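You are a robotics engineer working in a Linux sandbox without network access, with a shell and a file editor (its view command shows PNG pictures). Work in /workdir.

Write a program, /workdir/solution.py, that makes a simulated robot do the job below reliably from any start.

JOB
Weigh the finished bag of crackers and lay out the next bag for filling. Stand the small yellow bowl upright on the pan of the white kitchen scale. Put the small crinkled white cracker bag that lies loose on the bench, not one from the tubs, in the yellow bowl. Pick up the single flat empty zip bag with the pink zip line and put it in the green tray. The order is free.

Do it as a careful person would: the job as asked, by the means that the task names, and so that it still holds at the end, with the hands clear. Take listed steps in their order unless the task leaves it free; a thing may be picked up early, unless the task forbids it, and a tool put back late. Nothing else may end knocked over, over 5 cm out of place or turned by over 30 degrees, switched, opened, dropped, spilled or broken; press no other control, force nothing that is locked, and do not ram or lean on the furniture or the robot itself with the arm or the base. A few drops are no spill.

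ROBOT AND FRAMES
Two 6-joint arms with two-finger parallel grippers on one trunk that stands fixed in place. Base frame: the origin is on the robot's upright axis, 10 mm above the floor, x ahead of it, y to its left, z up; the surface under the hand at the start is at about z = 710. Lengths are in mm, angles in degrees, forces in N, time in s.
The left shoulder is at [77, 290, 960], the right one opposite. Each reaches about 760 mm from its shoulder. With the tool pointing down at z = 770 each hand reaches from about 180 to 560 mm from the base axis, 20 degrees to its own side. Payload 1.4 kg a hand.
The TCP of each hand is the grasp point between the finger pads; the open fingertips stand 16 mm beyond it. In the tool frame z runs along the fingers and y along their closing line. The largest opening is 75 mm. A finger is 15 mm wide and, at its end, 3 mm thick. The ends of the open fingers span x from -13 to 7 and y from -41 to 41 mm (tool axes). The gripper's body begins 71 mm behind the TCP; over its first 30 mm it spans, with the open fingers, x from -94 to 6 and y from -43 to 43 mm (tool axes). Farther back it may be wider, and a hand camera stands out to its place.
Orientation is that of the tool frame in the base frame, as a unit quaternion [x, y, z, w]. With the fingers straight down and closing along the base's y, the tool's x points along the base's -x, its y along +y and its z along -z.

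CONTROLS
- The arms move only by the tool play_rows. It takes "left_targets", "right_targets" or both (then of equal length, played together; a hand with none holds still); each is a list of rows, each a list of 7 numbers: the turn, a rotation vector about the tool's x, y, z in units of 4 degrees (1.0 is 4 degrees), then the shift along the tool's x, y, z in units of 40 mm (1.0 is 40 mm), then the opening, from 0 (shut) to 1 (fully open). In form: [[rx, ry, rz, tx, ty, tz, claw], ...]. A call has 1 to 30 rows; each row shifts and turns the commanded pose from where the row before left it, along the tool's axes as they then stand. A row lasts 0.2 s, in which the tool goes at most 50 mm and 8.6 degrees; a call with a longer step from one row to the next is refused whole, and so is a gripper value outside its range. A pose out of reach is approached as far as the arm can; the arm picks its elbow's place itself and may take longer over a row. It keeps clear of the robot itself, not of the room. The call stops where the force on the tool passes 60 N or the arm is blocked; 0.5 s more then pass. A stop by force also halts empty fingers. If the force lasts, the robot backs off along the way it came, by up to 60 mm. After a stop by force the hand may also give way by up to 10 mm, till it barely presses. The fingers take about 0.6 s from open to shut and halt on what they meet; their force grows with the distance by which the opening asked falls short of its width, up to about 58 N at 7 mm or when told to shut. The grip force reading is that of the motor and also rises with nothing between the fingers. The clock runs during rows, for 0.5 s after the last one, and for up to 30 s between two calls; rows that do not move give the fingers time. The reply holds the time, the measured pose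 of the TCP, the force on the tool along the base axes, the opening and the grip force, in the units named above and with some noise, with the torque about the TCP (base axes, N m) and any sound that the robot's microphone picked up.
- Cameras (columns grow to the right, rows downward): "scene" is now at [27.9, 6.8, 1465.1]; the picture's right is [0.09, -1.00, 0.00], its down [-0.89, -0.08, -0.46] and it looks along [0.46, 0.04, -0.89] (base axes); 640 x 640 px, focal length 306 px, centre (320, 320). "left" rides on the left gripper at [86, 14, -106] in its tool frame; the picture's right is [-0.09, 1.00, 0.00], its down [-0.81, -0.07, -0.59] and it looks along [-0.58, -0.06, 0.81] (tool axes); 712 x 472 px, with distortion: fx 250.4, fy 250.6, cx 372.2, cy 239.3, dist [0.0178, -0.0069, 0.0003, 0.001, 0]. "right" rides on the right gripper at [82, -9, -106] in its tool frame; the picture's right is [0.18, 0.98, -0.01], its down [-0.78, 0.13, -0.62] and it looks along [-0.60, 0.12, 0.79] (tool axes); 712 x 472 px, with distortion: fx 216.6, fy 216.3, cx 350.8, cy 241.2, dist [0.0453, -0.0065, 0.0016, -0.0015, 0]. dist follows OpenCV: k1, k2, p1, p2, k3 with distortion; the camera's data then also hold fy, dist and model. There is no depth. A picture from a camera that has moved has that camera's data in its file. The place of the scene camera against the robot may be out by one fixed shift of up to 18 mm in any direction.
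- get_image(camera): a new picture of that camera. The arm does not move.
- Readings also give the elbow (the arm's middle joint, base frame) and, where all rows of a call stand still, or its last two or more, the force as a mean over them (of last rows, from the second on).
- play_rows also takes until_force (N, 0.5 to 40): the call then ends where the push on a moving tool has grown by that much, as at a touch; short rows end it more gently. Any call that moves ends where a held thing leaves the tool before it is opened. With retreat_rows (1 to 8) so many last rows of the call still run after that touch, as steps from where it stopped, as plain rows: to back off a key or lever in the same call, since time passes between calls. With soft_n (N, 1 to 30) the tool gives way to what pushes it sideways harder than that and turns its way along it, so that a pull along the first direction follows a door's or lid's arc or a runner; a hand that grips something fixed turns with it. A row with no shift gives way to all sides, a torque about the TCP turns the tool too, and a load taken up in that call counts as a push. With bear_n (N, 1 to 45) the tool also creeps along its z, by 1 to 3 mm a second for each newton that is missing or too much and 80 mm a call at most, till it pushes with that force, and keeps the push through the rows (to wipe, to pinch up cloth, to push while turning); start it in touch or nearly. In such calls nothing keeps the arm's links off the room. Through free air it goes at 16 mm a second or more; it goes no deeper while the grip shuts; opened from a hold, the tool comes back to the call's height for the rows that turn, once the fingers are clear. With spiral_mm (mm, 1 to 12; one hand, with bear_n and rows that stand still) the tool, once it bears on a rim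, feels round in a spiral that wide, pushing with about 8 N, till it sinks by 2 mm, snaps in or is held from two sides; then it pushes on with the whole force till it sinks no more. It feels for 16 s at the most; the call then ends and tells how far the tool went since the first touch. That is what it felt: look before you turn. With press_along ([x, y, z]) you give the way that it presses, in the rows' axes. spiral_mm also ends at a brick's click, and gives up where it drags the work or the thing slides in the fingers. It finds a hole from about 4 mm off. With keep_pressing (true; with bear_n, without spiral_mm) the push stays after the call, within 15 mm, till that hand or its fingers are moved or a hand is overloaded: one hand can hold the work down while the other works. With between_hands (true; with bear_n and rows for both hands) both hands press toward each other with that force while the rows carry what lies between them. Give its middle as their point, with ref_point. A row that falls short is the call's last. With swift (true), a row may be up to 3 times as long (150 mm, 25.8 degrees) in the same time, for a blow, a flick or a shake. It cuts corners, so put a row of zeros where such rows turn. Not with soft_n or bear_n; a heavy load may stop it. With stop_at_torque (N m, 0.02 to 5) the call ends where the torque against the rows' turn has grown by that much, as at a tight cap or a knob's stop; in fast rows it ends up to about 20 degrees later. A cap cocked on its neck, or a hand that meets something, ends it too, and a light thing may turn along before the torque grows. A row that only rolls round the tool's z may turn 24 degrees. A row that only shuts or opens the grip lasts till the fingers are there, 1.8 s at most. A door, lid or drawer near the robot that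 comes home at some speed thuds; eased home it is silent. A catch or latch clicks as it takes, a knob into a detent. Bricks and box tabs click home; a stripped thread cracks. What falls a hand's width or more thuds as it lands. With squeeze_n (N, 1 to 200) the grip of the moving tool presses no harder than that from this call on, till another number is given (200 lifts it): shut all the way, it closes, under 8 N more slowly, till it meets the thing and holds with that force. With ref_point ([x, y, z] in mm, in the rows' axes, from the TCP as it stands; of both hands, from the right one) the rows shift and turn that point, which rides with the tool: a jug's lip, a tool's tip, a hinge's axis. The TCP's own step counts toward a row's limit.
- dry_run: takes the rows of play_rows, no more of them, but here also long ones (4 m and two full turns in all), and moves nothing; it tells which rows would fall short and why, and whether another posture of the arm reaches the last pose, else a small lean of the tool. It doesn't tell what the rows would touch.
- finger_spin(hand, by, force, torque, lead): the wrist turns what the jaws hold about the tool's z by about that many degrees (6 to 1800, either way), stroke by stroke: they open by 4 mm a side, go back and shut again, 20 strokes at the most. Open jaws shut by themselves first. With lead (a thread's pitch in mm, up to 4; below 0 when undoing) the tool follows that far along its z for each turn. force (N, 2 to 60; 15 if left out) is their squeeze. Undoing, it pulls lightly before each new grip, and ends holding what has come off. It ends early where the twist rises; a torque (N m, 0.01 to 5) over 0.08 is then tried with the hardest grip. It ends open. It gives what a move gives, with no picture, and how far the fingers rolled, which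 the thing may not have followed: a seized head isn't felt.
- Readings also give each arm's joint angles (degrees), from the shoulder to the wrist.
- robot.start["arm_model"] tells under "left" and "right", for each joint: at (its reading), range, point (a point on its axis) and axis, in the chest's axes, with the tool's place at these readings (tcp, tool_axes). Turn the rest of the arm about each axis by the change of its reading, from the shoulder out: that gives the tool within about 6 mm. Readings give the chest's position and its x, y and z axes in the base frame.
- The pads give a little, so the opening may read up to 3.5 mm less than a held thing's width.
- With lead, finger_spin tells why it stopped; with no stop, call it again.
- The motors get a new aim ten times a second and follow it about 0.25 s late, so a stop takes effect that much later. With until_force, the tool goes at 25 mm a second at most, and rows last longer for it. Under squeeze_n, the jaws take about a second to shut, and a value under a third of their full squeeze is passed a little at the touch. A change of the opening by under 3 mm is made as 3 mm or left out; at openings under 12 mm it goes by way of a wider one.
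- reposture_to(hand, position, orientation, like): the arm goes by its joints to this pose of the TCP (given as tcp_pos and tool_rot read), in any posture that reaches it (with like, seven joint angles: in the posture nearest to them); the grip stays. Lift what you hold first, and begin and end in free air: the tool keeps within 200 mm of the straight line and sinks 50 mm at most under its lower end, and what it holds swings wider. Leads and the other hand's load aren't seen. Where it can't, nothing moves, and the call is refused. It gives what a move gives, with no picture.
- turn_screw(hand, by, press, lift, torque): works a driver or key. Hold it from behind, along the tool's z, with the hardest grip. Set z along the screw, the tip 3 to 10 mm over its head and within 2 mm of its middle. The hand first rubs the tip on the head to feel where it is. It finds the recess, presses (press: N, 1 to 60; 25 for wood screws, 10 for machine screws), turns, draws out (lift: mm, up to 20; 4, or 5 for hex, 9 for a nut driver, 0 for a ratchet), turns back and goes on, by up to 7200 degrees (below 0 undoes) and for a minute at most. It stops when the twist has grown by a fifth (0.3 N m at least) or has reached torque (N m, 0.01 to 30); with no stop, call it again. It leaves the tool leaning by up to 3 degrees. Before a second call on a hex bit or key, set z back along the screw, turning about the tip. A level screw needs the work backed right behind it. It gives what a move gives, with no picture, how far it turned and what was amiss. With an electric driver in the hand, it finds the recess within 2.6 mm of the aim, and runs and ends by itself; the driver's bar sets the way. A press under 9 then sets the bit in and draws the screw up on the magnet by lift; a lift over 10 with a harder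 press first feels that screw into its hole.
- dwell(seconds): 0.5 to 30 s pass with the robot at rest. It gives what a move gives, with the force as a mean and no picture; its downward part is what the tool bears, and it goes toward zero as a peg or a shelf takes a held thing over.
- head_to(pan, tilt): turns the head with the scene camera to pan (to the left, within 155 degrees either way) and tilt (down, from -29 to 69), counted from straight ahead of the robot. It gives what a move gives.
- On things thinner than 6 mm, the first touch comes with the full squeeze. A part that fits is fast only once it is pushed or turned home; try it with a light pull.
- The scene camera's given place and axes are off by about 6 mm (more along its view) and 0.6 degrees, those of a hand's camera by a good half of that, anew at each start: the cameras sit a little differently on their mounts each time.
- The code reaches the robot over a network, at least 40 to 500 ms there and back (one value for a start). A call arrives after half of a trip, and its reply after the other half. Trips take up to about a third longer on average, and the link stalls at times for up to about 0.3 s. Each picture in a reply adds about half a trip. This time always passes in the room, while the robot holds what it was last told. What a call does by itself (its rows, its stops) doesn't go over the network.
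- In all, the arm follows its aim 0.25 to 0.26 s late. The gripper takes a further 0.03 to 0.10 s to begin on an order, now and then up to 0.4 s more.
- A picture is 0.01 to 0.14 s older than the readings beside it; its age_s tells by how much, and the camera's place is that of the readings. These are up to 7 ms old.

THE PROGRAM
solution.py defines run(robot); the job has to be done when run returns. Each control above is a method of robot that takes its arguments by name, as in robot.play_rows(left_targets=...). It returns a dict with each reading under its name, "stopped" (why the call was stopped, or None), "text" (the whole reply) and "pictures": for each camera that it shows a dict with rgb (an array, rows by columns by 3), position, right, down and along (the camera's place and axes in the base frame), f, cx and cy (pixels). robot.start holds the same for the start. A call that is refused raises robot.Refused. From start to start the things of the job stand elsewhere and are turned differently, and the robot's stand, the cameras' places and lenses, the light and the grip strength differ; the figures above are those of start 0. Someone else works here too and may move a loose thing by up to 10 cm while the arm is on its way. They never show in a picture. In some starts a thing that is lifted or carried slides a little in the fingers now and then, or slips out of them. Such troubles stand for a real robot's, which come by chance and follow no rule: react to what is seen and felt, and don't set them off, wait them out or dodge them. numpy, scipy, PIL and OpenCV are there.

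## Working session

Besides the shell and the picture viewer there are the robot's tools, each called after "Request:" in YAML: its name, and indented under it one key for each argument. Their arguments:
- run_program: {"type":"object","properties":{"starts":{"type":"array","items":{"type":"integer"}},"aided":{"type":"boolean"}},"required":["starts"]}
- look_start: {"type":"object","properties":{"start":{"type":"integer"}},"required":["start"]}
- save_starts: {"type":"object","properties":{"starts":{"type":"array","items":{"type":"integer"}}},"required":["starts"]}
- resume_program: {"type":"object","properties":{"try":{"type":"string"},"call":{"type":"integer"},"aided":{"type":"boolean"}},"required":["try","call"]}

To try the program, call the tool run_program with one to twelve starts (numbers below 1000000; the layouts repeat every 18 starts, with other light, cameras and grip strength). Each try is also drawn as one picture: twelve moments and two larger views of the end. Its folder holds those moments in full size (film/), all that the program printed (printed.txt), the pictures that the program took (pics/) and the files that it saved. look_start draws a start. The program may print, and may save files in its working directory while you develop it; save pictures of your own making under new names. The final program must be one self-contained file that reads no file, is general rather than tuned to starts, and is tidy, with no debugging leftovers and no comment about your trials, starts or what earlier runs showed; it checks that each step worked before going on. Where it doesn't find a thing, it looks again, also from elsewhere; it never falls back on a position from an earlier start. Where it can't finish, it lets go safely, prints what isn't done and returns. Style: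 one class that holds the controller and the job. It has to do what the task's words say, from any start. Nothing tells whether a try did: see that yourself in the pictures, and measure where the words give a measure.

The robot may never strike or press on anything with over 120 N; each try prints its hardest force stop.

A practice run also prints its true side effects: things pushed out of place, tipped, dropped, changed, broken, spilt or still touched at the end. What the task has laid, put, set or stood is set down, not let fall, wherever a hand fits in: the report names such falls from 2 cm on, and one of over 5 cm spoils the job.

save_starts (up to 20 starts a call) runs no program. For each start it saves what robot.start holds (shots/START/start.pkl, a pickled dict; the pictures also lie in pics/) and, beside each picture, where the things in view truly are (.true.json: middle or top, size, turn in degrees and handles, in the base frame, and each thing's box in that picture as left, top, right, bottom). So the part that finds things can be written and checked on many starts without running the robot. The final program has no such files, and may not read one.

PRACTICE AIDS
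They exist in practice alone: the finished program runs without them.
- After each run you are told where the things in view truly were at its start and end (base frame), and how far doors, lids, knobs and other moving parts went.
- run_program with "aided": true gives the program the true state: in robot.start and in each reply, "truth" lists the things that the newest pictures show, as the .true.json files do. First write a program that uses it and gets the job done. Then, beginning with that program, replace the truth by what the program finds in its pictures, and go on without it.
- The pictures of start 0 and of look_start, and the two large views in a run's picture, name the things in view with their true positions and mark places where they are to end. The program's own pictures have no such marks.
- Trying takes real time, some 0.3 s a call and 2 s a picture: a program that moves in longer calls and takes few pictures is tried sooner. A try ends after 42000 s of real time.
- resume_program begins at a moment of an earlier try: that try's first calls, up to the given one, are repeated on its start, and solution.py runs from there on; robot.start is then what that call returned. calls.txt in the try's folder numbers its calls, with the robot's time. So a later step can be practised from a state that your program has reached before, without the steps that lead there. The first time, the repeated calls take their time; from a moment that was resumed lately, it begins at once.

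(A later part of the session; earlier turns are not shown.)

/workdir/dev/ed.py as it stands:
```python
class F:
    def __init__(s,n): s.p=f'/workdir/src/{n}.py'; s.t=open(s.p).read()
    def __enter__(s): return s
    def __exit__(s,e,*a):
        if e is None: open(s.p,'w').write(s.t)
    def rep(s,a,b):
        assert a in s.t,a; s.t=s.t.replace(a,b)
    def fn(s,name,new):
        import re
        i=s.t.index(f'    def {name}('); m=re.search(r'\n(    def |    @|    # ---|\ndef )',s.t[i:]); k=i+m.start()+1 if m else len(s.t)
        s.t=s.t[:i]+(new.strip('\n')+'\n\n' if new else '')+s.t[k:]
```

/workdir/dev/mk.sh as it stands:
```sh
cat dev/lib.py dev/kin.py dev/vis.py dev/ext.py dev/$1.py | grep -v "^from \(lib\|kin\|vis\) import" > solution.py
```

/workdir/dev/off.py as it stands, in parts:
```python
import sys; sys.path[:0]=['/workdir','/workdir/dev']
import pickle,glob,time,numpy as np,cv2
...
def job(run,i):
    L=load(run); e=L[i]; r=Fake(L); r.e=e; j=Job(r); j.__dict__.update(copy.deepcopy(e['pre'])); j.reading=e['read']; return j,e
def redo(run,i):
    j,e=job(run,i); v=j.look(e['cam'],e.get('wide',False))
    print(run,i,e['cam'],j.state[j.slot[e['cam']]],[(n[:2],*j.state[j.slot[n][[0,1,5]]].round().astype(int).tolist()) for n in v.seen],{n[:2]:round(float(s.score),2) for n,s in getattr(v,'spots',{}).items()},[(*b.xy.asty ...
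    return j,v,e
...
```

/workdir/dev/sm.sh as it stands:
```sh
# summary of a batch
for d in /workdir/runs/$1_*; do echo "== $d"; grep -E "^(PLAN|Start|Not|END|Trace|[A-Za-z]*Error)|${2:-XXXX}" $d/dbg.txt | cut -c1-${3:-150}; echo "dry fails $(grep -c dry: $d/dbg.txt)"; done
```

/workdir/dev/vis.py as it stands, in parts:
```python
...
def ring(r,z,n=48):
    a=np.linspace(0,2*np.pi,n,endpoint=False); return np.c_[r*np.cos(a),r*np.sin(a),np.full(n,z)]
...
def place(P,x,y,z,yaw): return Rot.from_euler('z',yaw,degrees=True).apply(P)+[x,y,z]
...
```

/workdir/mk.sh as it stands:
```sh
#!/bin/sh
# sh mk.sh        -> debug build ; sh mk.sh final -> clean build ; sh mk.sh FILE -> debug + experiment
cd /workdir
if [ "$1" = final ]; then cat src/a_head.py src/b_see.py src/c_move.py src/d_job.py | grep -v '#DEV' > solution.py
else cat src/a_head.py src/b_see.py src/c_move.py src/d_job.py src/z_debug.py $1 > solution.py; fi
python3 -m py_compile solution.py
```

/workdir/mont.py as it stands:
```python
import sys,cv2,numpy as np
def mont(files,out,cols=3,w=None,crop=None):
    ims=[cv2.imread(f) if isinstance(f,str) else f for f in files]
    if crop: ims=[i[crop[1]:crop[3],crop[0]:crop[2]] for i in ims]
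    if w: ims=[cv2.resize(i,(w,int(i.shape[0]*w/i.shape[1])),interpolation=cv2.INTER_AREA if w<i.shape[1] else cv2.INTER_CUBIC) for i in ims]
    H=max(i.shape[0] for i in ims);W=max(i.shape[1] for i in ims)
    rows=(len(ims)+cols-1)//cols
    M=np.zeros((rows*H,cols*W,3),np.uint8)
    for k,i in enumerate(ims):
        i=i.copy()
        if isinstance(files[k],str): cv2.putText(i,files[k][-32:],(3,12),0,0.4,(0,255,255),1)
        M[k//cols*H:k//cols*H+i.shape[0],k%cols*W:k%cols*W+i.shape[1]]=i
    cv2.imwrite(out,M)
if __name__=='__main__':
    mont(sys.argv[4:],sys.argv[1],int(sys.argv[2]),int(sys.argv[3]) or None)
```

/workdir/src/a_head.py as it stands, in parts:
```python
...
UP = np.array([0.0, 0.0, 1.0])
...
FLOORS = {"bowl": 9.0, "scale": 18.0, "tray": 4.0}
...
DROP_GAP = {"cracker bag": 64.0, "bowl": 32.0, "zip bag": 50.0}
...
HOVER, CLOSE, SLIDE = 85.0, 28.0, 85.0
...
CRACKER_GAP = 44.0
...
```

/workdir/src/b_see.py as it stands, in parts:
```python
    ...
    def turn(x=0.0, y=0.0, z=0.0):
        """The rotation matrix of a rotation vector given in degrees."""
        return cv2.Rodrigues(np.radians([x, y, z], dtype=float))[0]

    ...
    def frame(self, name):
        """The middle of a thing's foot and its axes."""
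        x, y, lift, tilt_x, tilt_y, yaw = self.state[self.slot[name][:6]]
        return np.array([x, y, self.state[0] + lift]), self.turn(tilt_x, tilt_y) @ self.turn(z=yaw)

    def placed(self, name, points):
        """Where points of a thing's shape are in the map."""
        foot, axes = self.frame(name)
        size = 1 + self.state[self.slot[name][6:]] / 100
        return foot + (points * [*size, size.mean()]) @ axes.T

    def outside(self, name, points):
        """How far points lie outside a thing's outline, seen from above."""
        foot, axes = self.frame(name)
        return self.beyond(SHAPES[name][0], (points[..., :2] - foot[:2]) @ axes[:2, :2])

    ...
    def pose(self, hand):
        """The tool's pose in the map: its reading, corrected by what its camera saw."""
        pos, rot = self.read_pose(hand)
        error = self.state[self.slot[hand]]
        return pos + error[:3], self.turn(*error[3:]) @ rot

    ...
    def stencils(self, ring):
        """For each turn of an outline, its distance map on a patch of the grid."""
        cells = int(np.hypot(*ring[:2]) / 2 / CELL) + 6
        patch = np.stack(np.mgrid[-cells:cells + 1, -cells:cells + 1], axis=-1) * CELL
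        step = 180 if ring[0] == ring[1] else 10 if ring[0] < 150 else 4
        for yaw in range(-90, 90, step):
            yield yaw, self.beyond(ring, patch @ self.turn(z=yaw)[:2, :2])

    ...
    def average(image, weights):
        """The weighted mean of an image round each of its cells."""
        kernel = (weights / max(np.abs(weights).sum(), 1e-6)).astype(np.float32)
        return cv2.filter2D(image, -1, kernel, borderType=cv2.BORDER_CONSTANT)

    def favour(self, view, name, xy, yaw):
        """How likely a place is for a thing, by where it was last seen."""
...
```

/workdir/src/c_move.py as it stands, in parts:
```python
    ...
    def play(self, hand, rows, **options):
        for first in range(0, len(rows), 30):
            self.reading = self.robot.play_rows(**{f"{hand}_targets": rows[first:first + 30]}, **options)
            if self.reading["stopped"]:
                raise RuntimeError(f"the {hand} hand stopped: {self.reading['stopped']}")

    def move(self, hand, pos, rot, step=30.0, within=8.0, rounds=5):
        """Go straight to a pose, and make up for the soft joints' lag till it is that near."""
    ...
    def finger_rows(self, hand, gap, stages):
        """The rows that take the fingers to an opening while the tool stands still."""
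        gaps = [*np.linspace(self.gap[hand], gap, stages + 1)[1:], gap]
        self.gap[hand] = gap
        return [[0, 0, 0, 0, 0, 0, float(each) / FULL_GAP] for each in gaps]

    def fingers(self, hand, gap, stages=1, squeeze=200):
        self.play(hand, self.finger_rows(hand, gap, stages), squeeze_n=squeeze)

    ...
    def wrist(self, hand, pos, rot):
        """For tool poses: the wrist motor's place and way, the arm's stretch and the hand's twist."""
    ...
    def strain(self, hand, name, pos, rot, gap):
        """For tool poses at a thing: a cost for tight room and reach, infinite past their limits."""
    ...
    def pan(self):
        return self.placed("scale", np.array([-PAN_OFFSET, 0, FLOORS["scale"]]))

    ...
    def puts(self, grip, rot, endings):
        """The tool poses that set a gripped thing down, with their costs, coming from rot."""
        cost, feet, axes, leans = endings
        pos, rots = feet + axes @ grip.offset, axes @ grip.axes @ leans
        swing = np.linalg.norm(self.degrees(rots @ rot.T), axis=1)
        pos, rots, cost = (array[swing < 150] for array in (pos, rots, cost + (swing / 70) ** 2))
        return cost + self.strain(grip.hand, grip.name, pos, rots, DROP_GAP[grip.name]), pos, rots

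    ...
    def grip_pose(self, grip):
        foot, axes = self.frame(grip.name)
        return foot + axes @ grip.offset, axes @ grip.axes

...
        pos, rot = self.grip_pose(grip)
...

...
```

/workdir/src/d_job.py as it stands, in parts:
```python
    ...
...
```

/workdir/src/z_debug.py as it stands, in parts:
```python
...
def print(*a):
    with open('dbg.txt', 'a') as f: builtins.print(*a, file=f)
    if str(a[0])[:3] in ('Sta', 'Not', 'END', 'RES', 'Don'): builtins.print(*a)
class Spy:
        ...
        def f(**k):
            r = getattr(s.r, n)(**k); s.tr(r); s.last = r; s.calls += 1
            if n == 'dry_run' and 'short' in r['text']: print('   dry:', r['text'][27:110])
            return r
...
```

View /workdir/tmp/a.png

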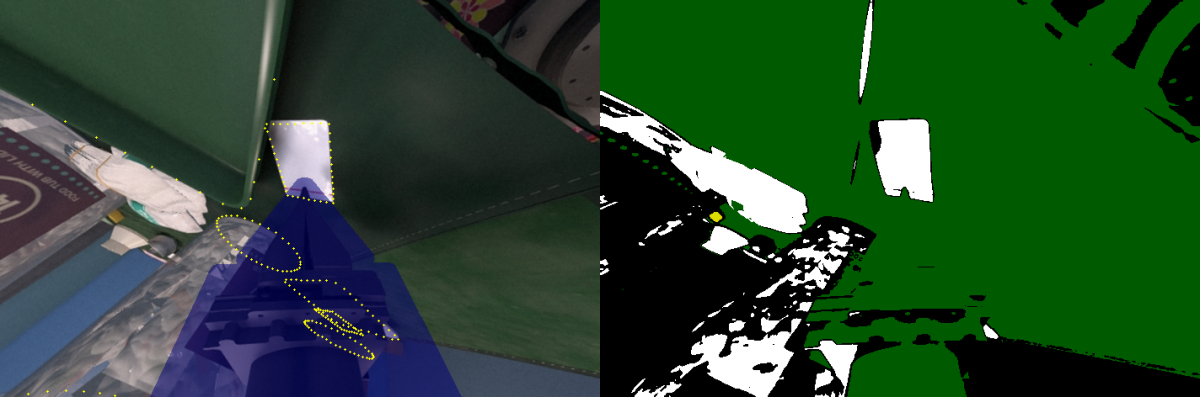

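```bash
cd /workdir
python3 - <<'E'
import sys; sys.path.insert(0,'dev')
from ed import F
with F('b_see') as f:
    f.rep("""            value = spot.score * look * self.favour(view, name, spot.xy, spot.yaw)
""","""            if not view.wide and name == "zip bag":
                look = max(look, 0.9)  # a finger may hide the line
            value = spot.score * look * self.favour(view, name, spot.xy, spot.yaw)
""")
    f.fn('match_colour','''
    def match_colour(self, ring, inner, outer):
        """Score maps for an outline filled with a colour and surrounded by another."""
        scores = {}
        for yaw, depth in self.stencils(ring):
            inside = (depth < 0) & (depth > (-18 if ring[0] == ring[1] else -40))
            fill = self.average(inner, inside).clip(0)
            if ring[0] > 100:  # a large thing is known by half of it
                fill /= self.average(np.abs(inner), inside).clip(0.5)
            scores[yaw] = fill * self.average(outer, (depth > 4) & (depth < 15)).clip(0)
        return scores
''')
with F('c_move') as f:
    f.fn('press','''
    def press(self, hand, force, pos, rot, gap):
        """Bear straight down with that force; keeping it up, go to a pose and then to an opening."""
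        options = {"bear_n": force, "press_along": (-rot[2]).tolist(), "squeeze_n": 200}
        self.play(hand, self.finger_rows(hand, self.gap[hand], 13), **options)
        rows = self.rows(hand, [(np.r_[pos[:2], self.pose(hand)[0][2]], rot)], 8)
        rows += self.finger_rows(hand, self.gap[hand], 5) + self.finger_rows(hand, gap, 4)
        self.play(hand, rows, **options)
''')
    f.rep("""                beside = np.where(self.outside(name, pos)[:, None] < -20, -beside - 5, beside)
""","""                within = np.where(radius > 0, np.abs(beside), -beside) - 5
                beside = np.where(self.outside(name, pos)[:, None] < -20, within, beside)
""")
    f.fn('way_out','''
    def off_bench(self, place):
        """How far a place lies off the ground between the things, where there is sure to be bench."""
        hull = cv2.convexHull(np.float32(list(self.first_place.values())))
        return max(-cv2.pointPolygonTest(hull, place[:2].tolist(), True), 0)

    def way_out(self, name):
        """The shift that brings a thing best into the open and into easy reach."""
        foot = self.frame(name)[0]

        def ease(way):
            room = min(self.outside(other, foot + way) for other in self.known - {name})
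            return min(room, 90) - abs(foot[0] + way[0] - 400) / 4 - 3 * self.off_bench(foot + way)

        return max((SLIDE * self.turn(z=bearing)[:, 0] for bearing in range(0, 360, 15)), key=ease)
''')
    f.fn('endings','''
    def endings(self, name):
        """The ways that a thing may come to lie at its goal: costs, feet, axes and the hand's lean."""
        if name == "bowl":
            feet = [(0, self.pan())]
        elif name == "cracker bag":
            feet = [(0, self.placed("bowl", FLOORS["bowl"] * UP))]
        else:
            spots = np.array(list(product((0, -50, 50, -95, 95), (0, -48, 48), [FLOORS["tray"] + 5])))
            feet = [(np.sum((spot[:2] / [70, 40]) ** 2) + self.off_bench(foot) / 15, foot)
                    for spot, foot in zip(spots, self.placed("tray", spots))]
            feet = sorted(feet, key=lambda way: way[0] + way[1][0] / 40)[:7]
        leans = [0] if name == "bowl" else [0, -12, 12] if name == "cracker bag" else [0, -10, 10, -20]
        ways = [(cost + abs(lean) / 8, foot + abs(lean) / 4 * UP, self.turn(z=yaw), self.turn(y=lean))
                for (cost, foot), lean, yaw in product(feet, leans, range(0, 360, 15))]
        return tuple(map(np.array, zip(*ways)))
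''')
    f.rep("""        cost += self.strain(hand, name, pos, rots, gap) + swing.clip(max=30) / 30
        for k in np.argsort(cost):
            if not cost[k] < bound:
                break
            grip = SimpleNamespace(hand=hand, name=name, offset=offsets[k], axes=turns[k], gap=gap, slide=slide)
            if slide:
                further = self.strain(hand, name, pos[[k]] + self.way_out(name), rots[[k]], gap)
            else:
                further = self.puts(grip, rots[k], endings)[0]
            grip.awkward, grip.cost = cost[k] > 7, cost[k] + further.min()
""","""        cost += self.strain(hand, name, pos, rots, gap) + swing.clip(max=30) / 30
        if slide:
            cost += self.strain(hand, name, pos + self.way_out(name), rots, gap)
        for k in np.argsort(cost)[:25 if name == "zip bag" else None]:
            if not cost[k] < bound:
                break
            grip = SimpleNamespace(hand=hand, name=name, offset=offsets[k], axes=turns[k], gap=gap,
                                   slide=slide, awkward=cost[k] > 6)
            grip.cost = cost[k] + (0 if slide else self.puts(grip, rots[k], endings)[0].min())
""")
    f.rep("range(0, 360, 15), (5, 15, 25, 35)):","range(0, 360, 15), (3, 12, 20, 28)):")
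    f.rep("+ ((pitch - 12) / 15) ** 2","+ ((pitch - 11) / 10) ** 2")
with F('d_job') as f:
    f.rep("self.press(grip.hand, 7 if self.slid else 3, grip.gap, way)","self.press(grip.hand, 6 if self.slid else 3, pos + way, rot, grip.gap)")
    f.rep("""    def take(self, grip):""",'''    def pinch(self, grip):
        """Pinch up a fold of the zip bag.

        If only one fingertip bears on the film, it pushes the bag away under the other one;
        that one is then tilted down for the next try.
        """
        hand = grip.hand
        for force in (7, 9, 11, 11):
            pos, rot = self.grip_pose(grip)
            self.move(hand, pos + 5 * UP, rot, step=8, within=1.5, rounds=4)
            self.press(hand, force, pos, rot, 0)
            if self.reading[f"{hand}_finger_gap"] > LEAST_HOLD:
                return
            missed, self.gap[hand] = self.pose(hand)[0], grip.gap
            self.move(hand, missed - CLOSE * rot[:, 2], rot, step=8, within=4)
            if grip.name not in self.look(hand).seen:
                break
            pushed = (self.grip_pose(grip)[0] - missed) @ rot[:, 1]
            grip.axes = grip.axes @ self.turn(x=np.clip(pushed / 3, -2.5, 2.5))
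            if self.cramped(grip):
                break
        raise RuntimeError(f"the {grip.name} could not be pinched")

    def take(self, grip):''')
    f.rep("""        pos, rot = self.grip_pose(grip)
        self.move(hand, pos + (5 * UP if name == "zip bag" else 0), rot, step=8, within=2, rounds=4)
        again = name in self.handled
        self.handled.add(name)
        self.load, grip.home = grip, self.frame(name)[0]
        if name == "cracker bag":
            self.fingers(hand, CRACKER_GAP, stages=3)
        elif name == "bowl":
            self.fingers(hand, 0, squeeze=25)
        else:
            self.press(hand, 10 if again else 6, 0)
""","""        if name == "zip bag":
            self.pinch(grip)
        else:
            self.move(hand, *self.grip_pose(grip), step=8, within=2, rounds=4)
        self.handled.add(name)
        self.load, grip.home = grip, self.frame(name)[0]
        if name == "cracker bag":
            self.fingers(hand, CRACKER_GAP, stages=3)
        elif name == "bowl":
            self.fingers(hand, 0, squeeze=25)
""")
    f.rep('_finger_gap"] > 0.4','_finger_gap"] > LEAST_HOLD')
    f.rep("""        if name == "zip bag":
            self.press(hand, 4, DROP_GAP[name])  # the opening fingers smooth the fold out again
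""","""        if name == "zip bag" and self.off_bench(pos) < 35:
            self.press(hand, 5, pos, rot, DROP_GAP[name])  # the opening fingers smooth the fold out again
""")
    f.rep("if np.isinf(self.strain(hand, name, new_pos[None], new_rot[None], grip.gap)[0]):","if self.cramped(grip):")
with F('c_move') as f:
    f.rep("""    def held_frame(self):""",'''    def cramped(self, grip):
        """Whether a grip has no room any more, where the thing lies now."""
        pos, rot = self.grip_pose(grip)
        return np.isinf(self.strain(grip.hand, grip.name, pos[None], rot[None], grip.gap)[0])

    def held_frame(self):''')
with F('a_head') as f:
    f.rep("LEAST_SCORE = 0.27","LEAST_HOLD = 0.4  # shut fingers read less than this when they are empty\nLEAST_SCORE = 0.27")
    f.rep('"zip bag": 26.0}','"zip bag": 28.0}')
with F('z_debug') as f:
    f.rep("print('  press', a, ","print('  press', a[0], a[3], s.ypr(a[2]), ")
E
sh mk.sh; python3 - <<'E'
import sys; sys.path[:0]=['/workdir/dev']
from off import *
redo('018_start22',24); redo('018_start22',25)
j,e=job('018_start22',35); g=j.load
def ypr(R):
    e = Rotation.from_matrix(R @ j.turn(y=180)).as_euler('ZXY', degrees=True); return np.array([e[0], -e[2], -e[1]]).round(0)
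t=time.time(); c,p,R=j.puts(g,j.pose('right')[1],j.endings('zip bag')); print(time.time()-t, np.isfinite(c).sum())
for k in np.argsort(c)[:6]: print(c[k].round(1),p[k],ypr(R[k]),j.wrist('right',p[[k]],R[[k]])[2:],{n:int(r[0]) for n,r in j.room('right',p[[k]],R[[k]],50).items() if r<70},j.off_bench(p[k]))
E
```

```text
018_start22 24 right [ 2.  -5.2 -7.2 -1.9  2.9 -1.4] [('zi', 562, -61, -93)] {'bo': 0.0, 'sc': 0.0} [(561, -63, -90, 0.52, 0.018)]
018_start22 25 scene [ 5.3  8.8 -0.5  0.2  0.2  0.1] [('bo', 546, 322, -88), ('tu', 721, 154, -90), ('sc', 555, 304, -57), ('tr', 704, -216, -35), ('cr', 546, 319, 130), ('zi', 562, -61, -92)] {'bo': 0.78, 'tu': 0.65, 'sc': 0.46, 'tr': 0.65} [(558, -60, -90, 0.79, 0.049), (570, 333, -50, 0.72, 0.008), (870, -66, 80, 0.19, 0.003)]
0.01633763313293457 15
5.2 [ 605.1 -176.2  761.9] [-30.  35.   0.] (array([466.3]), array([41.5])) {'bench': 37, 'tray': 27} 28.52713126572919
5.4 [ 609.3 -180.9  759.4] [-15.  25.  -0.] (array([488.7]), array([26.4])) {'bench': 57, 'tray': 23} 29.11603250937208
5.5 [ 614.7 -184.3  759.4] [-0. 25. -0.] (array([487.7]), array([11.3])) {'bench': 57, 'tray': 14} 28.05037396230018
5.7 [ 609.3 -180.9  761.9] [-15.  35.  -0.] (array([452.7]), array([25.6])) {'bench': 37, 'tray': 16} 29.11603250937208
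6.5 [ 605.1 -176.2  759.4] [-30.  25.  -0.] (array([495.5]), array([42.2])) {'bench': 57, 'tray': 32} 28.52713126572919
6.6 [ 620.7 -186.2  759.4] [15. 25. -0.] (array([492.]), array([3.4])) {'bench': 57, 'tray': 13} 25.40271778992072
```

```bash
cd /workdir && python3 - <<'E'
import sys; sys.path.insert(0,'dev')
from ed import F
with F('c_move') as f:
    f.rep("            feet = sorted(feet, key=lambda way: way[0] + way[1][0] / 40)[:7]\n","")
E
sh mk.sh; cat tmp/p1.py
```

```text
import sys; sys.path[:0]=['/workdir/dev']
from off import *
def ypr(s,R): e = Rotation.from_matrix(R @ s.turn(y=180)).as_euler('ZXY', degrees=True); return np.array([e[0], -e[2], -e[1]]).round(0)
Job.reaches=lambda *a:True
for f in sorted(glob.glob('runs/013_*/log.pkl'))+glob.glob('runs/005_start[047]/log.pkl'):
    L=pickle.load(open(f,'rb'))['log']; e=L[0]; r=Fake(L); r.e=e; j=Job(r); j.reading=e['read']; v=j.look('scene'); t=time.time()
    s=f"{f[-10:-8]} {len(v.seen)} tub{v.spots['tub'].score:.2f} pan{j.pan()[:2]-j.frame('scale')[0][:2]}"
    for n in GOALS:
        try: g=j.plan(n,SIDES); c,p,R=j.puts(g,j.grip_pose(g)[1],j.endings(n)); s+=f" |{g.hand[0]} {g.cost:.1f} {ypr(j,j.grip_pose(g)[1])}>{ypr(j,R[c.argmin()])[:2]}"
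        except Trouble: s+=' |none'
    print(s.replace('. ',' ').replace('.]',']'),f'{time.time()-t:.1f}')
```

Request:
run_program:
  starts: [22,18,19,23]
  aided: true

```text
start 22: the program ran to its end; ended at 234 s after 146 calls; force stops 0; side effects: none; picture: runs/020_start22/film.png
truly, at the start (base frame, mm): small yellow bowl middle [320.0, 150.0, 751.0], turned 133.0 degrees; kitchen scale pan top [542.0, 313.0, 745.0], turned 33.0 degrees; fresh cracker bag middle [439.0, 14.0, 737.0], turned -25.0 degrees; weighing bowl top [320.0, 150.0, 731.0], turned 133.0 degrees; empty zip bag middle [560.0, -63.0, 728.0], its own corners [[527.0, -109.0, 728.0], [588.0, -112.0, 727.0], [593.0, -20.0, 727.0], [531.0, -17.0, 727.0]], 100% lying open; green tray top [700.0, -220.0, 731.0], turned 145.0 degrees; mixed cracker bag middle [628.0, 200.0, 892.0], turned -117.0 degrees; mixed cracker bag middle [623.0, 124.0, 880.0], turned -80.0 degrees; mixed cracker bag middle [628.0, 183.0, 828.0], turned -124.0 degrees; mixed cracker bag middle [657.0, 144.0, 924.0], turned 114.0 degrees; kitchen scale middle [552.0, 298.0, 736.0], turned 33.0 degrees; mixed cracker bag middle [677.0, 169.0, 915.0], turned -131.0 degrees; mixed cracker bag middle [632.0, 111.0, 830.0], turned -64.0 degrees; mixed cracker bag middle [673.0, 209.0, 867.0], turned -119.0 degrees; mixed cracker bag middle [686.0, 239.0, 915.0], turned -150.0 degrees; mixed cracker bag middle [665.0, 74.0, 907.0], turned 20.0 degrees
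truly, at the end (base frame, mm): small yellow bowl middle [541.0, 314.0, 769.0], turned 145.0 degrees; kitchen scale pan top [542.0, 313.0, 745.0], turned 33.0 degrees; fresh cracker bag middle [548.0, 307.0, 765.0]; weighing bowl top [541.0, 314.0, 749.0], turned 145.0 degrees; empty zip bag middle [590.0, -181.0, 734.0], its own corners [[547.0, -207.0, 732.0], [605.0, -228.0, 733.0], [633.0, -158.0, 732.0], [579.0, -136.0, 744.0]], 88% lying open; green tray top [700.0, -220.0, 731.0], turned 145.0 degrees; kitchen scale middle [552.0, 298.0, 736.0], turned 33.0 degrees
truly, parts that move: kitchen scale tare button slides from 0 (shut) to 2 (open) mm: -0 at the start, -0 to -0 on the way, -0 at the end
END time 233.4 calls 146

start 18: the program ran to its end; ended at 190 s after 123 calls; force stops 0; side effects: none; picture: runs/020_start18/film.png
truly, at the start (base frame, mm): small yellow bowl middle [313.0, 155.0, 734.0], turned 42.0 degrees; kitchen scale pan top [439.0, 282.0, 728.0], turned 49.0 degrees; fresh cracker bag middle [383.0, -12.0, 720.0], turned -104.0 degrees; weighing bowl top [313.0, 155.0, 714.0], turned 42.0 degrees; empty zip bag middle [473.0, -99.0, 711.0], its own corners [[437.0, -142.0, 711.0], [499.0, -150.0, 711.0], [509.0, -58.0, 711.0], [448.0, -51.0, 711.0]], 100% lying open; green tray top [599.0, -285.0, 714.0], turned 136.0 degrees; mixed cracker bag middle [560.0, 160.0, 876.0], turned -121.0 degrees; mixed cracker bag middle [588.0, 31.0, 890.0], turned 16.0 degrees; mixed cracker bag middle [550.0, 84.0, 863.0], turned -85.0 degrees; mixed cracker bag middle [598.0, 12.0, 851.0], turned 154.0 degrees; mixed cracker bag middle [585.0, 101.0, 908.0], turned 110.0 degrees; hanging edge of the table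 cloth middle [446.0, -247.0, 653.0], its own corners [[289.0, -95.0, 491.0], [612.0, -410.0, 665.0], [613.0, -410.0, 690.0], [280.0, -83.0, 690.0]], 37% lying open; mixed cracker bag middle [606.0, 125.0, 898.0], turned -135.0 degrees; mixed cracker bag middle [559.0, 142.0, 811.0], turned -128.0 degrees; mixed cracker bag middle [557.0, 71.0, 813.0], turned -68.0 degrees; mixed cracker bag middle [606.0, 166.0, 850.0], turned -123.0 degrees
truly, at the end (base frame, mm): small yellow bowl middle [437.0, 273.0, 752.0], turned 68.0 degrees; kitchen scale pan top [439.0, 282.0, 728.0], turned 49.0 degrees; fresh cracker bag middle [433.0, 273.0, 746.0]; weighing bowl top [437.0, 273.0, 732.0], turned 68.0 degrees; empty zip bag middle [567.0, -280.0, 716.0], its own corners [[543.0, -326.0, 714.0], [604.0, -317.0, 714.0], [587.0, -236.0, 715.0], [529.0, -253.0, 716.0]], 94% lying open; green tray top [599.0, -285.0, 714.0], turned 136.0 degrees; kitchen scale middle [452.0, 270.0, 719.0], turned 49.0 degrees; mixed cracker bag middle [560.0, 160.0, 876.0], turned -121.0 degrees; kitchen scale tare button middle [553.0, 255.0, 729.0], slid to -0.0 (shut 0.0, open 2.0)
truly, parts that move: kitchen scale tare button slides from 0 (shut) to 2 (open) mm: -0 at the start, -0 to -0 on the way, -0 at the end
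END time 190.0 calls 123

start 19: the program ran to its end; ended at 221 s after 146 calls; force stops 0; side effects: none; picture: runs/020_start19/film.png
truly, at the start (base frame, mm): small yellow bowl middle [333.0, 133.0, 745.0], turned -81.0 degrees; kitchen scale pan top [484.0, 245.0, 739.0], turned 38.0 degrees; fresh cracker bag middle [426.0, -34.0, 731.0], turned 12.0 degrees; weighing bowl top [333.0, 133.0, 725.0], turned -81.0 degrees; empty zip bag middle [471.0, -140.0, 722.0], its own corners [[431.0, -180.0, 722.0], [491.0, -193.0, 722.0], [510.0, -103.0, 722.0], [450.0, -90.0, 722.0]], 100% lying open; green tray top [583.0, -327.0, 725.0], turned -49.0 degrees; mixed cracker bag middle [576.0, 110.0, 887.0], turned -125.0 degrees; mixed cracker bag middle [561.0, 35.0, 874.0], turned -89.0 degrees; mixed cracker bag middle [595.0, -21.0, 902.0], turned 12.0 degrees; mixed cracker bag middle [574.0, 92.0, 822.0], turned -132.0 degrees; kitchen scale middle [495.0, 231.0, 730.0], turned 38.0 degrees; mixed cracker bag middle [597.0, 50.0, 919.0], turned 106.0 degrees; mixed cracker bag middle [604.0, -40.0, 862.0], turned 149.0 degrees; mixed cracker bag middle [620.0, 72.0, 910.0], turned -139.0 degrees; mixed cracker bag middle [568.0, 21.0, 824.0], turned -72.0 degrees; mixed cracker bag middle [622.0, 112.0, 861.0], turned -127.0 degrees
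truly, at the end (base frame, mm): small yellow bowl middle [481.0, 244.0, 763.0], turned -32.0 degrees; kitchen scale pan top [484.0, 245.0, 739.0], turned 38.0 degrees; fresh cracker bag middle [480.0, 245.0, 757.0]; weighing bowl top [481.0, 244.0, 743.0], turned -32.0 degrees; empty zip bag middle [549.0, -345.0, 728.0], its own corners [[502.0, -362.0, 731.0], [551.0, -395.0, 735.0], [596.0, -330.0, 726.0], [544.0, -296.0, 726.0]], 91% lying open; green tray top [583.0, -327.0, 725.0], turned -49.0 degrees; kitchen scale middle [495.0, 231.0, 730.0], turned 38.0 degrees; hanging edge of the table cloth middle [435.0, -288.0, 664.0], its own corners [[289.0, -125.0, 502.0], [588.0, -463.0, 676.0], [589.0, -462.0, 702.0], [280.0, -113.0, 702.0]], 37% lying open; green tray middle [583.0, -327.0, 744.0], turned -49.0 degrees
truly, parts that move: kitchen scale tare button slides from 0 (shut) to 2 (open) mm: -0 at the start, -0 to -0 on the way, -0 at the end
END time 220.3 calls 146

start 23: the program ran to its end; ended at 240 s after 156 calls; force stops 0; side effects: none; picture: runs/020_start23/film.png
truly, at the start (base frame, mm): small yellow bowl middle [348.0, 199.0, 751.0], turned -146.0 degrees; kitchen scale pan top [537.0, 271.0, 745.0], turned 45.0 degrees; fresh cracker bag middle [406.0, -12.0, 737.0], turned -91.0 degrees; weighing bowl top [348.0, 199.0, 731.0], turned -146.0 degrees; empty zip bag middle [509.0, -96.0, 728.0], its own corners [[468.0, -135.0, 728.0], [528.0, -149.0, 728.0], [548.0, -59.0, 728.0], [488.0, -46.0, 728.0]], 100% lying open; green tray top [619.0, -284.0, 731.0], turned -49.0 degrees; mixed cracker bag middle [617.0, 153.0, 893.0], turned -125.0 degrees; mixed cracker bag middle [600.0, 79.0, 880.0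], turned -89.0 degrees; hanging edge of the table cloth middle [471.0, -243.0, 670.0], its own corners [[326.0, -78.0, 508.0], [622.0, -419.0, 682.0], [623.0, -419.0, 708.0], [318.0, -66.0, 708.0]], 37% lying open; mixed cracker bag middle [634.0, 22.0, 908.0], turned 11.0 degrees; mixed cracker bag middle [637.0, 93.0, 925.0], turned 105.0 degrees; mixed cracker bag middle [642.0, 3.0, 868.0], turned 149.0 degrees; mixed cracker bag middle [614.0, 136.0, 828.0], turned -132.0 degrees; mixed cracker bag middle [660.0, 115.0, 916.0], turned -139.0 degrees; kitchen scale middle [550.0, 258.0, 736.0], turned 45.0 degrees; mixed cracker bag middle [663.0, 155.0, 867.0], turned -128.0 degrees
truly, at the end (base frame, mm): small yellow bowl middle [537.0, 274.0, 769.0], turned -123.0 degrees; kitchen scale pan top [537.0, 271.0, 745.0], turned 45.0 degrees; fresh cracker bag middle [536.0, 275.0, 762.0]; weighing bowl top [537.0, 274.0, 749.0], turned -123.0 degrees; empty zip bag middle [559.0, -263.0, 736.0], its own corners [[530.0, -301.0, 745.0], [590.0, -301.0, 746.0], [588.0, -224.0, 732.0], [526.0, -228.0, 736.0]], 87% lying open; green tray top [619.0, -284.0, 731.0], turned -49.0 degrees; kitchen scale middle [550.0, 258.0, 736.0], turned 45.0 degrees
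truly, parts that move: kitchen scale tare button slides from 0 (shut) to 2 (open) mm: -0 at the start, -0 to -0 on the way, -0 at the end
Starting over: the bowl is not where it was
Starting over: the bowl is not where it was
Starting over: the bowl is not where it was
END time 239.4 calls 156
```

```bash
cd /workdir; sh dev/sm.sh 020 press 130 | uniq
```

```text
== /workdir/runs/020_start18
PLAN cracker bag left cost 0.8 off [ 0.   0.  19.1] ypr [-14.  12.   0.] loc [-0. 12. -0.] {'cr': 6, 'bo': 53} 2.0s
PLAN bowl left cost 1.3 off [-44.5  44.5  40. ] ypr [-31.   0.  30.] loc [45.  0. 30.] {'cr': 25, 'tu': 55, 'sc': 14, 'bo': -12} 1
PLAN zip bag right cost 5.9 off [11.  11.8 17.7] ypr [-7. 20.  0.] loc [-90.  20.  -0.] {'be': 56, 'tu': 41, 'tr': 15} 4.1s
  press 7 0 [-7. 20.  0.] [11.6  4.3 -7.7] z 14.7 [-7. 22. -1.] [-3.2, -1.8, 9.8] g 1.5
  press 5 50.0 [15. 20. -0.] [14.3 -2.  -3.1] z 21.6 [15. 23.  1.] [-4.8, 0.6, 8.5] g 50.4
END time 190.0 calls 123
dry fails 0
== /workdir/runs/020_start19
PLAN cracker bag left cost 1.4 off [ 0.   0.  19.1] ypr [-78.  12.   0.] loc [-0. 12. -0.] {'bo': 31, 'cr': 6} 2.1s
PLAN bowl left cost 2.3 off [-44.5  44.5  40. ] ypr [-37.   0.  30.] loc [45.  0. 30.] {'bo': -12, 'sc': 16, 'tu': 50, 'cr': 19} 1
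PLAN zip bag SLIDE right cost 2.2 off [ 2.1  6.2 16.4] ypr [78. 10. 22.] loc [-0. 10. 22.] {'tr': 25} 5.5s
  press 3 0.0 [78. 10. 22.] [-11.7  82.1  -4.9] z 15.7 [77. 10. 24.] [-0.4, -2.1, 5.4] g 0.0
PLAN zip bag right cost 5.5 off [ 0.   3.1 17.5] ypr [-19.  28.   0.] loc [-90.  28.  -0.] {'be': 38, 'tu': 36} 4.6s
  press 7 0 [-19.  28.   0.] [10.6  4.6 -6.5] z 14.7 [-19.  30.  -1.] [-0.9, -0.6, 9.2] g 1.7
  press 5 50.0 [-30.  28.  -0.] [12.7 -0.8 -7.7] z 17.6 [-30.  31.  -1.] [-3.4, 0.9, 6.7] g 50.4
END time 220.3 calls 146
dry fails 0
== /workdir/runs/020_start22
PLAN cracker bag right cost 1.8 off [ 0.   0.  19.5] ypr [65. 24. -0.] loc [-0. 24. -0.] {'be': 49, 'bo': 48, 'cr': 6} 2.2s
PLAN bowl left cost 1.0 off [-63.   0.  40.] ypr [18.  0. 30.] loc [90.  0. 30.] {'bo': -12, 'sc': 50, 'cr': 24} 2.5s
PLAN zip bag SLIDE right cost 2.3 off [-3.4 -5.6 16.4] ypr [76. 10. 22.] loc [168.  10.  22.] {'tu': 55, 'tr': 23} 3.2s
  press 3 0.0 [76. 10. 22.] [-36.1  43.4 -10.2] z 12.2 [73. 13. 30.] [2.9, -1.4, 7.3] g 0.0
PLAN zip bag right cost 7.0 off [-0.  -0.8 17.7] ypr [-5. 20.  0.] loc [90. 20. -0.] {'be': 56, 'tr': 49} 3.1s
  press 7 0 [-5. 20.  0.] [11.9  5.4 -8.3] z 13.7 [-6. 22. -1.] [-2.2, -1.2, 10.2] g 1.3
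  press 5 50.0 [-15.  30.  -0.] [ 13.6   4.8 -10.5] z 21.1 [-15.  33.  -2.] [-3.5, -1.0, 6.7] g 49.9
END time 233.4 calls 146
dry fails 0
== /workdir/runs/020_start23
PLAN cracker bag left cost 0.6 off [ 0.   0.  19.1] ypr [-0. 12.  0.] loc [-0. 12. -0.] {'cr': 6} 1.9s
PLAN bowl left cost 1.4 off [-63.   0.  40.] ypr [ 9.  0. 30.] loc [90.  0. 30.] {'sc': 54, 'bo': -12, 'cr': 21} 1.9s
Starting over: the bowl is not where it was
PLAN bowl left cost 1.1 off [-63.   0.  40.] ypr [12.  0. 30.] loc [90.  0. 30.] {'tr': 56, 'sc': 58, 'bo': -12, 'cr': 24} 1.9s
Starting over: the bowl is not where it was
PLAN bowl left cost 1.1 off [-63.   0.  40.] ypr [14.  0. 30.] loc [90.  0. 30.] {'tr': 52, 'bo': -12, 'cr': 23} 2.0s
Starting over: the bowl is not where it was
PLAN zip bag SLIDE right cost 1.8 off [-1.7  1.9 17.6] ypr [30. 26. -0.] loc [-48.  26.  -0.] {'be': 43, 'tr': 20} 4.1s
  press 3 0.0 [30. 26.  0.] [-24.6  67.6  -6.8] z 15.4 [28. 33.  2.] [3.8, -1.0, 7.1] g 0.0
PLAN zip bag right cost 3.0 off [ 0.   0.8 17.7] ypr [-12.  20.   0.] loc [-90.  20.  -0.] {'be': 56} 3.7s
  press 7 0 [-12.  20.   0.] [ 7.3  3.7 -6. ] z 15.0 [-12.  21.  -1.] [-3.6, -3.4, 10.3] g 1.4
  press 5 50.0 [-0. 20. -0.] [ 10.4   1.3 -10.5] z 18.0 [ 0. 22. -0.] [-3.0, 0.1, 8.0] g 50.2
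PLAN bowl left cost 1.1 off [-60.9  16.3  40. ] ypr [ 7.  0. 29.] loc [75.  0. 30.] {'sc': 52, 'bo': -12, 'cr': 23} 2.7s
END time 239.4 calls 156
dry fails 0
```

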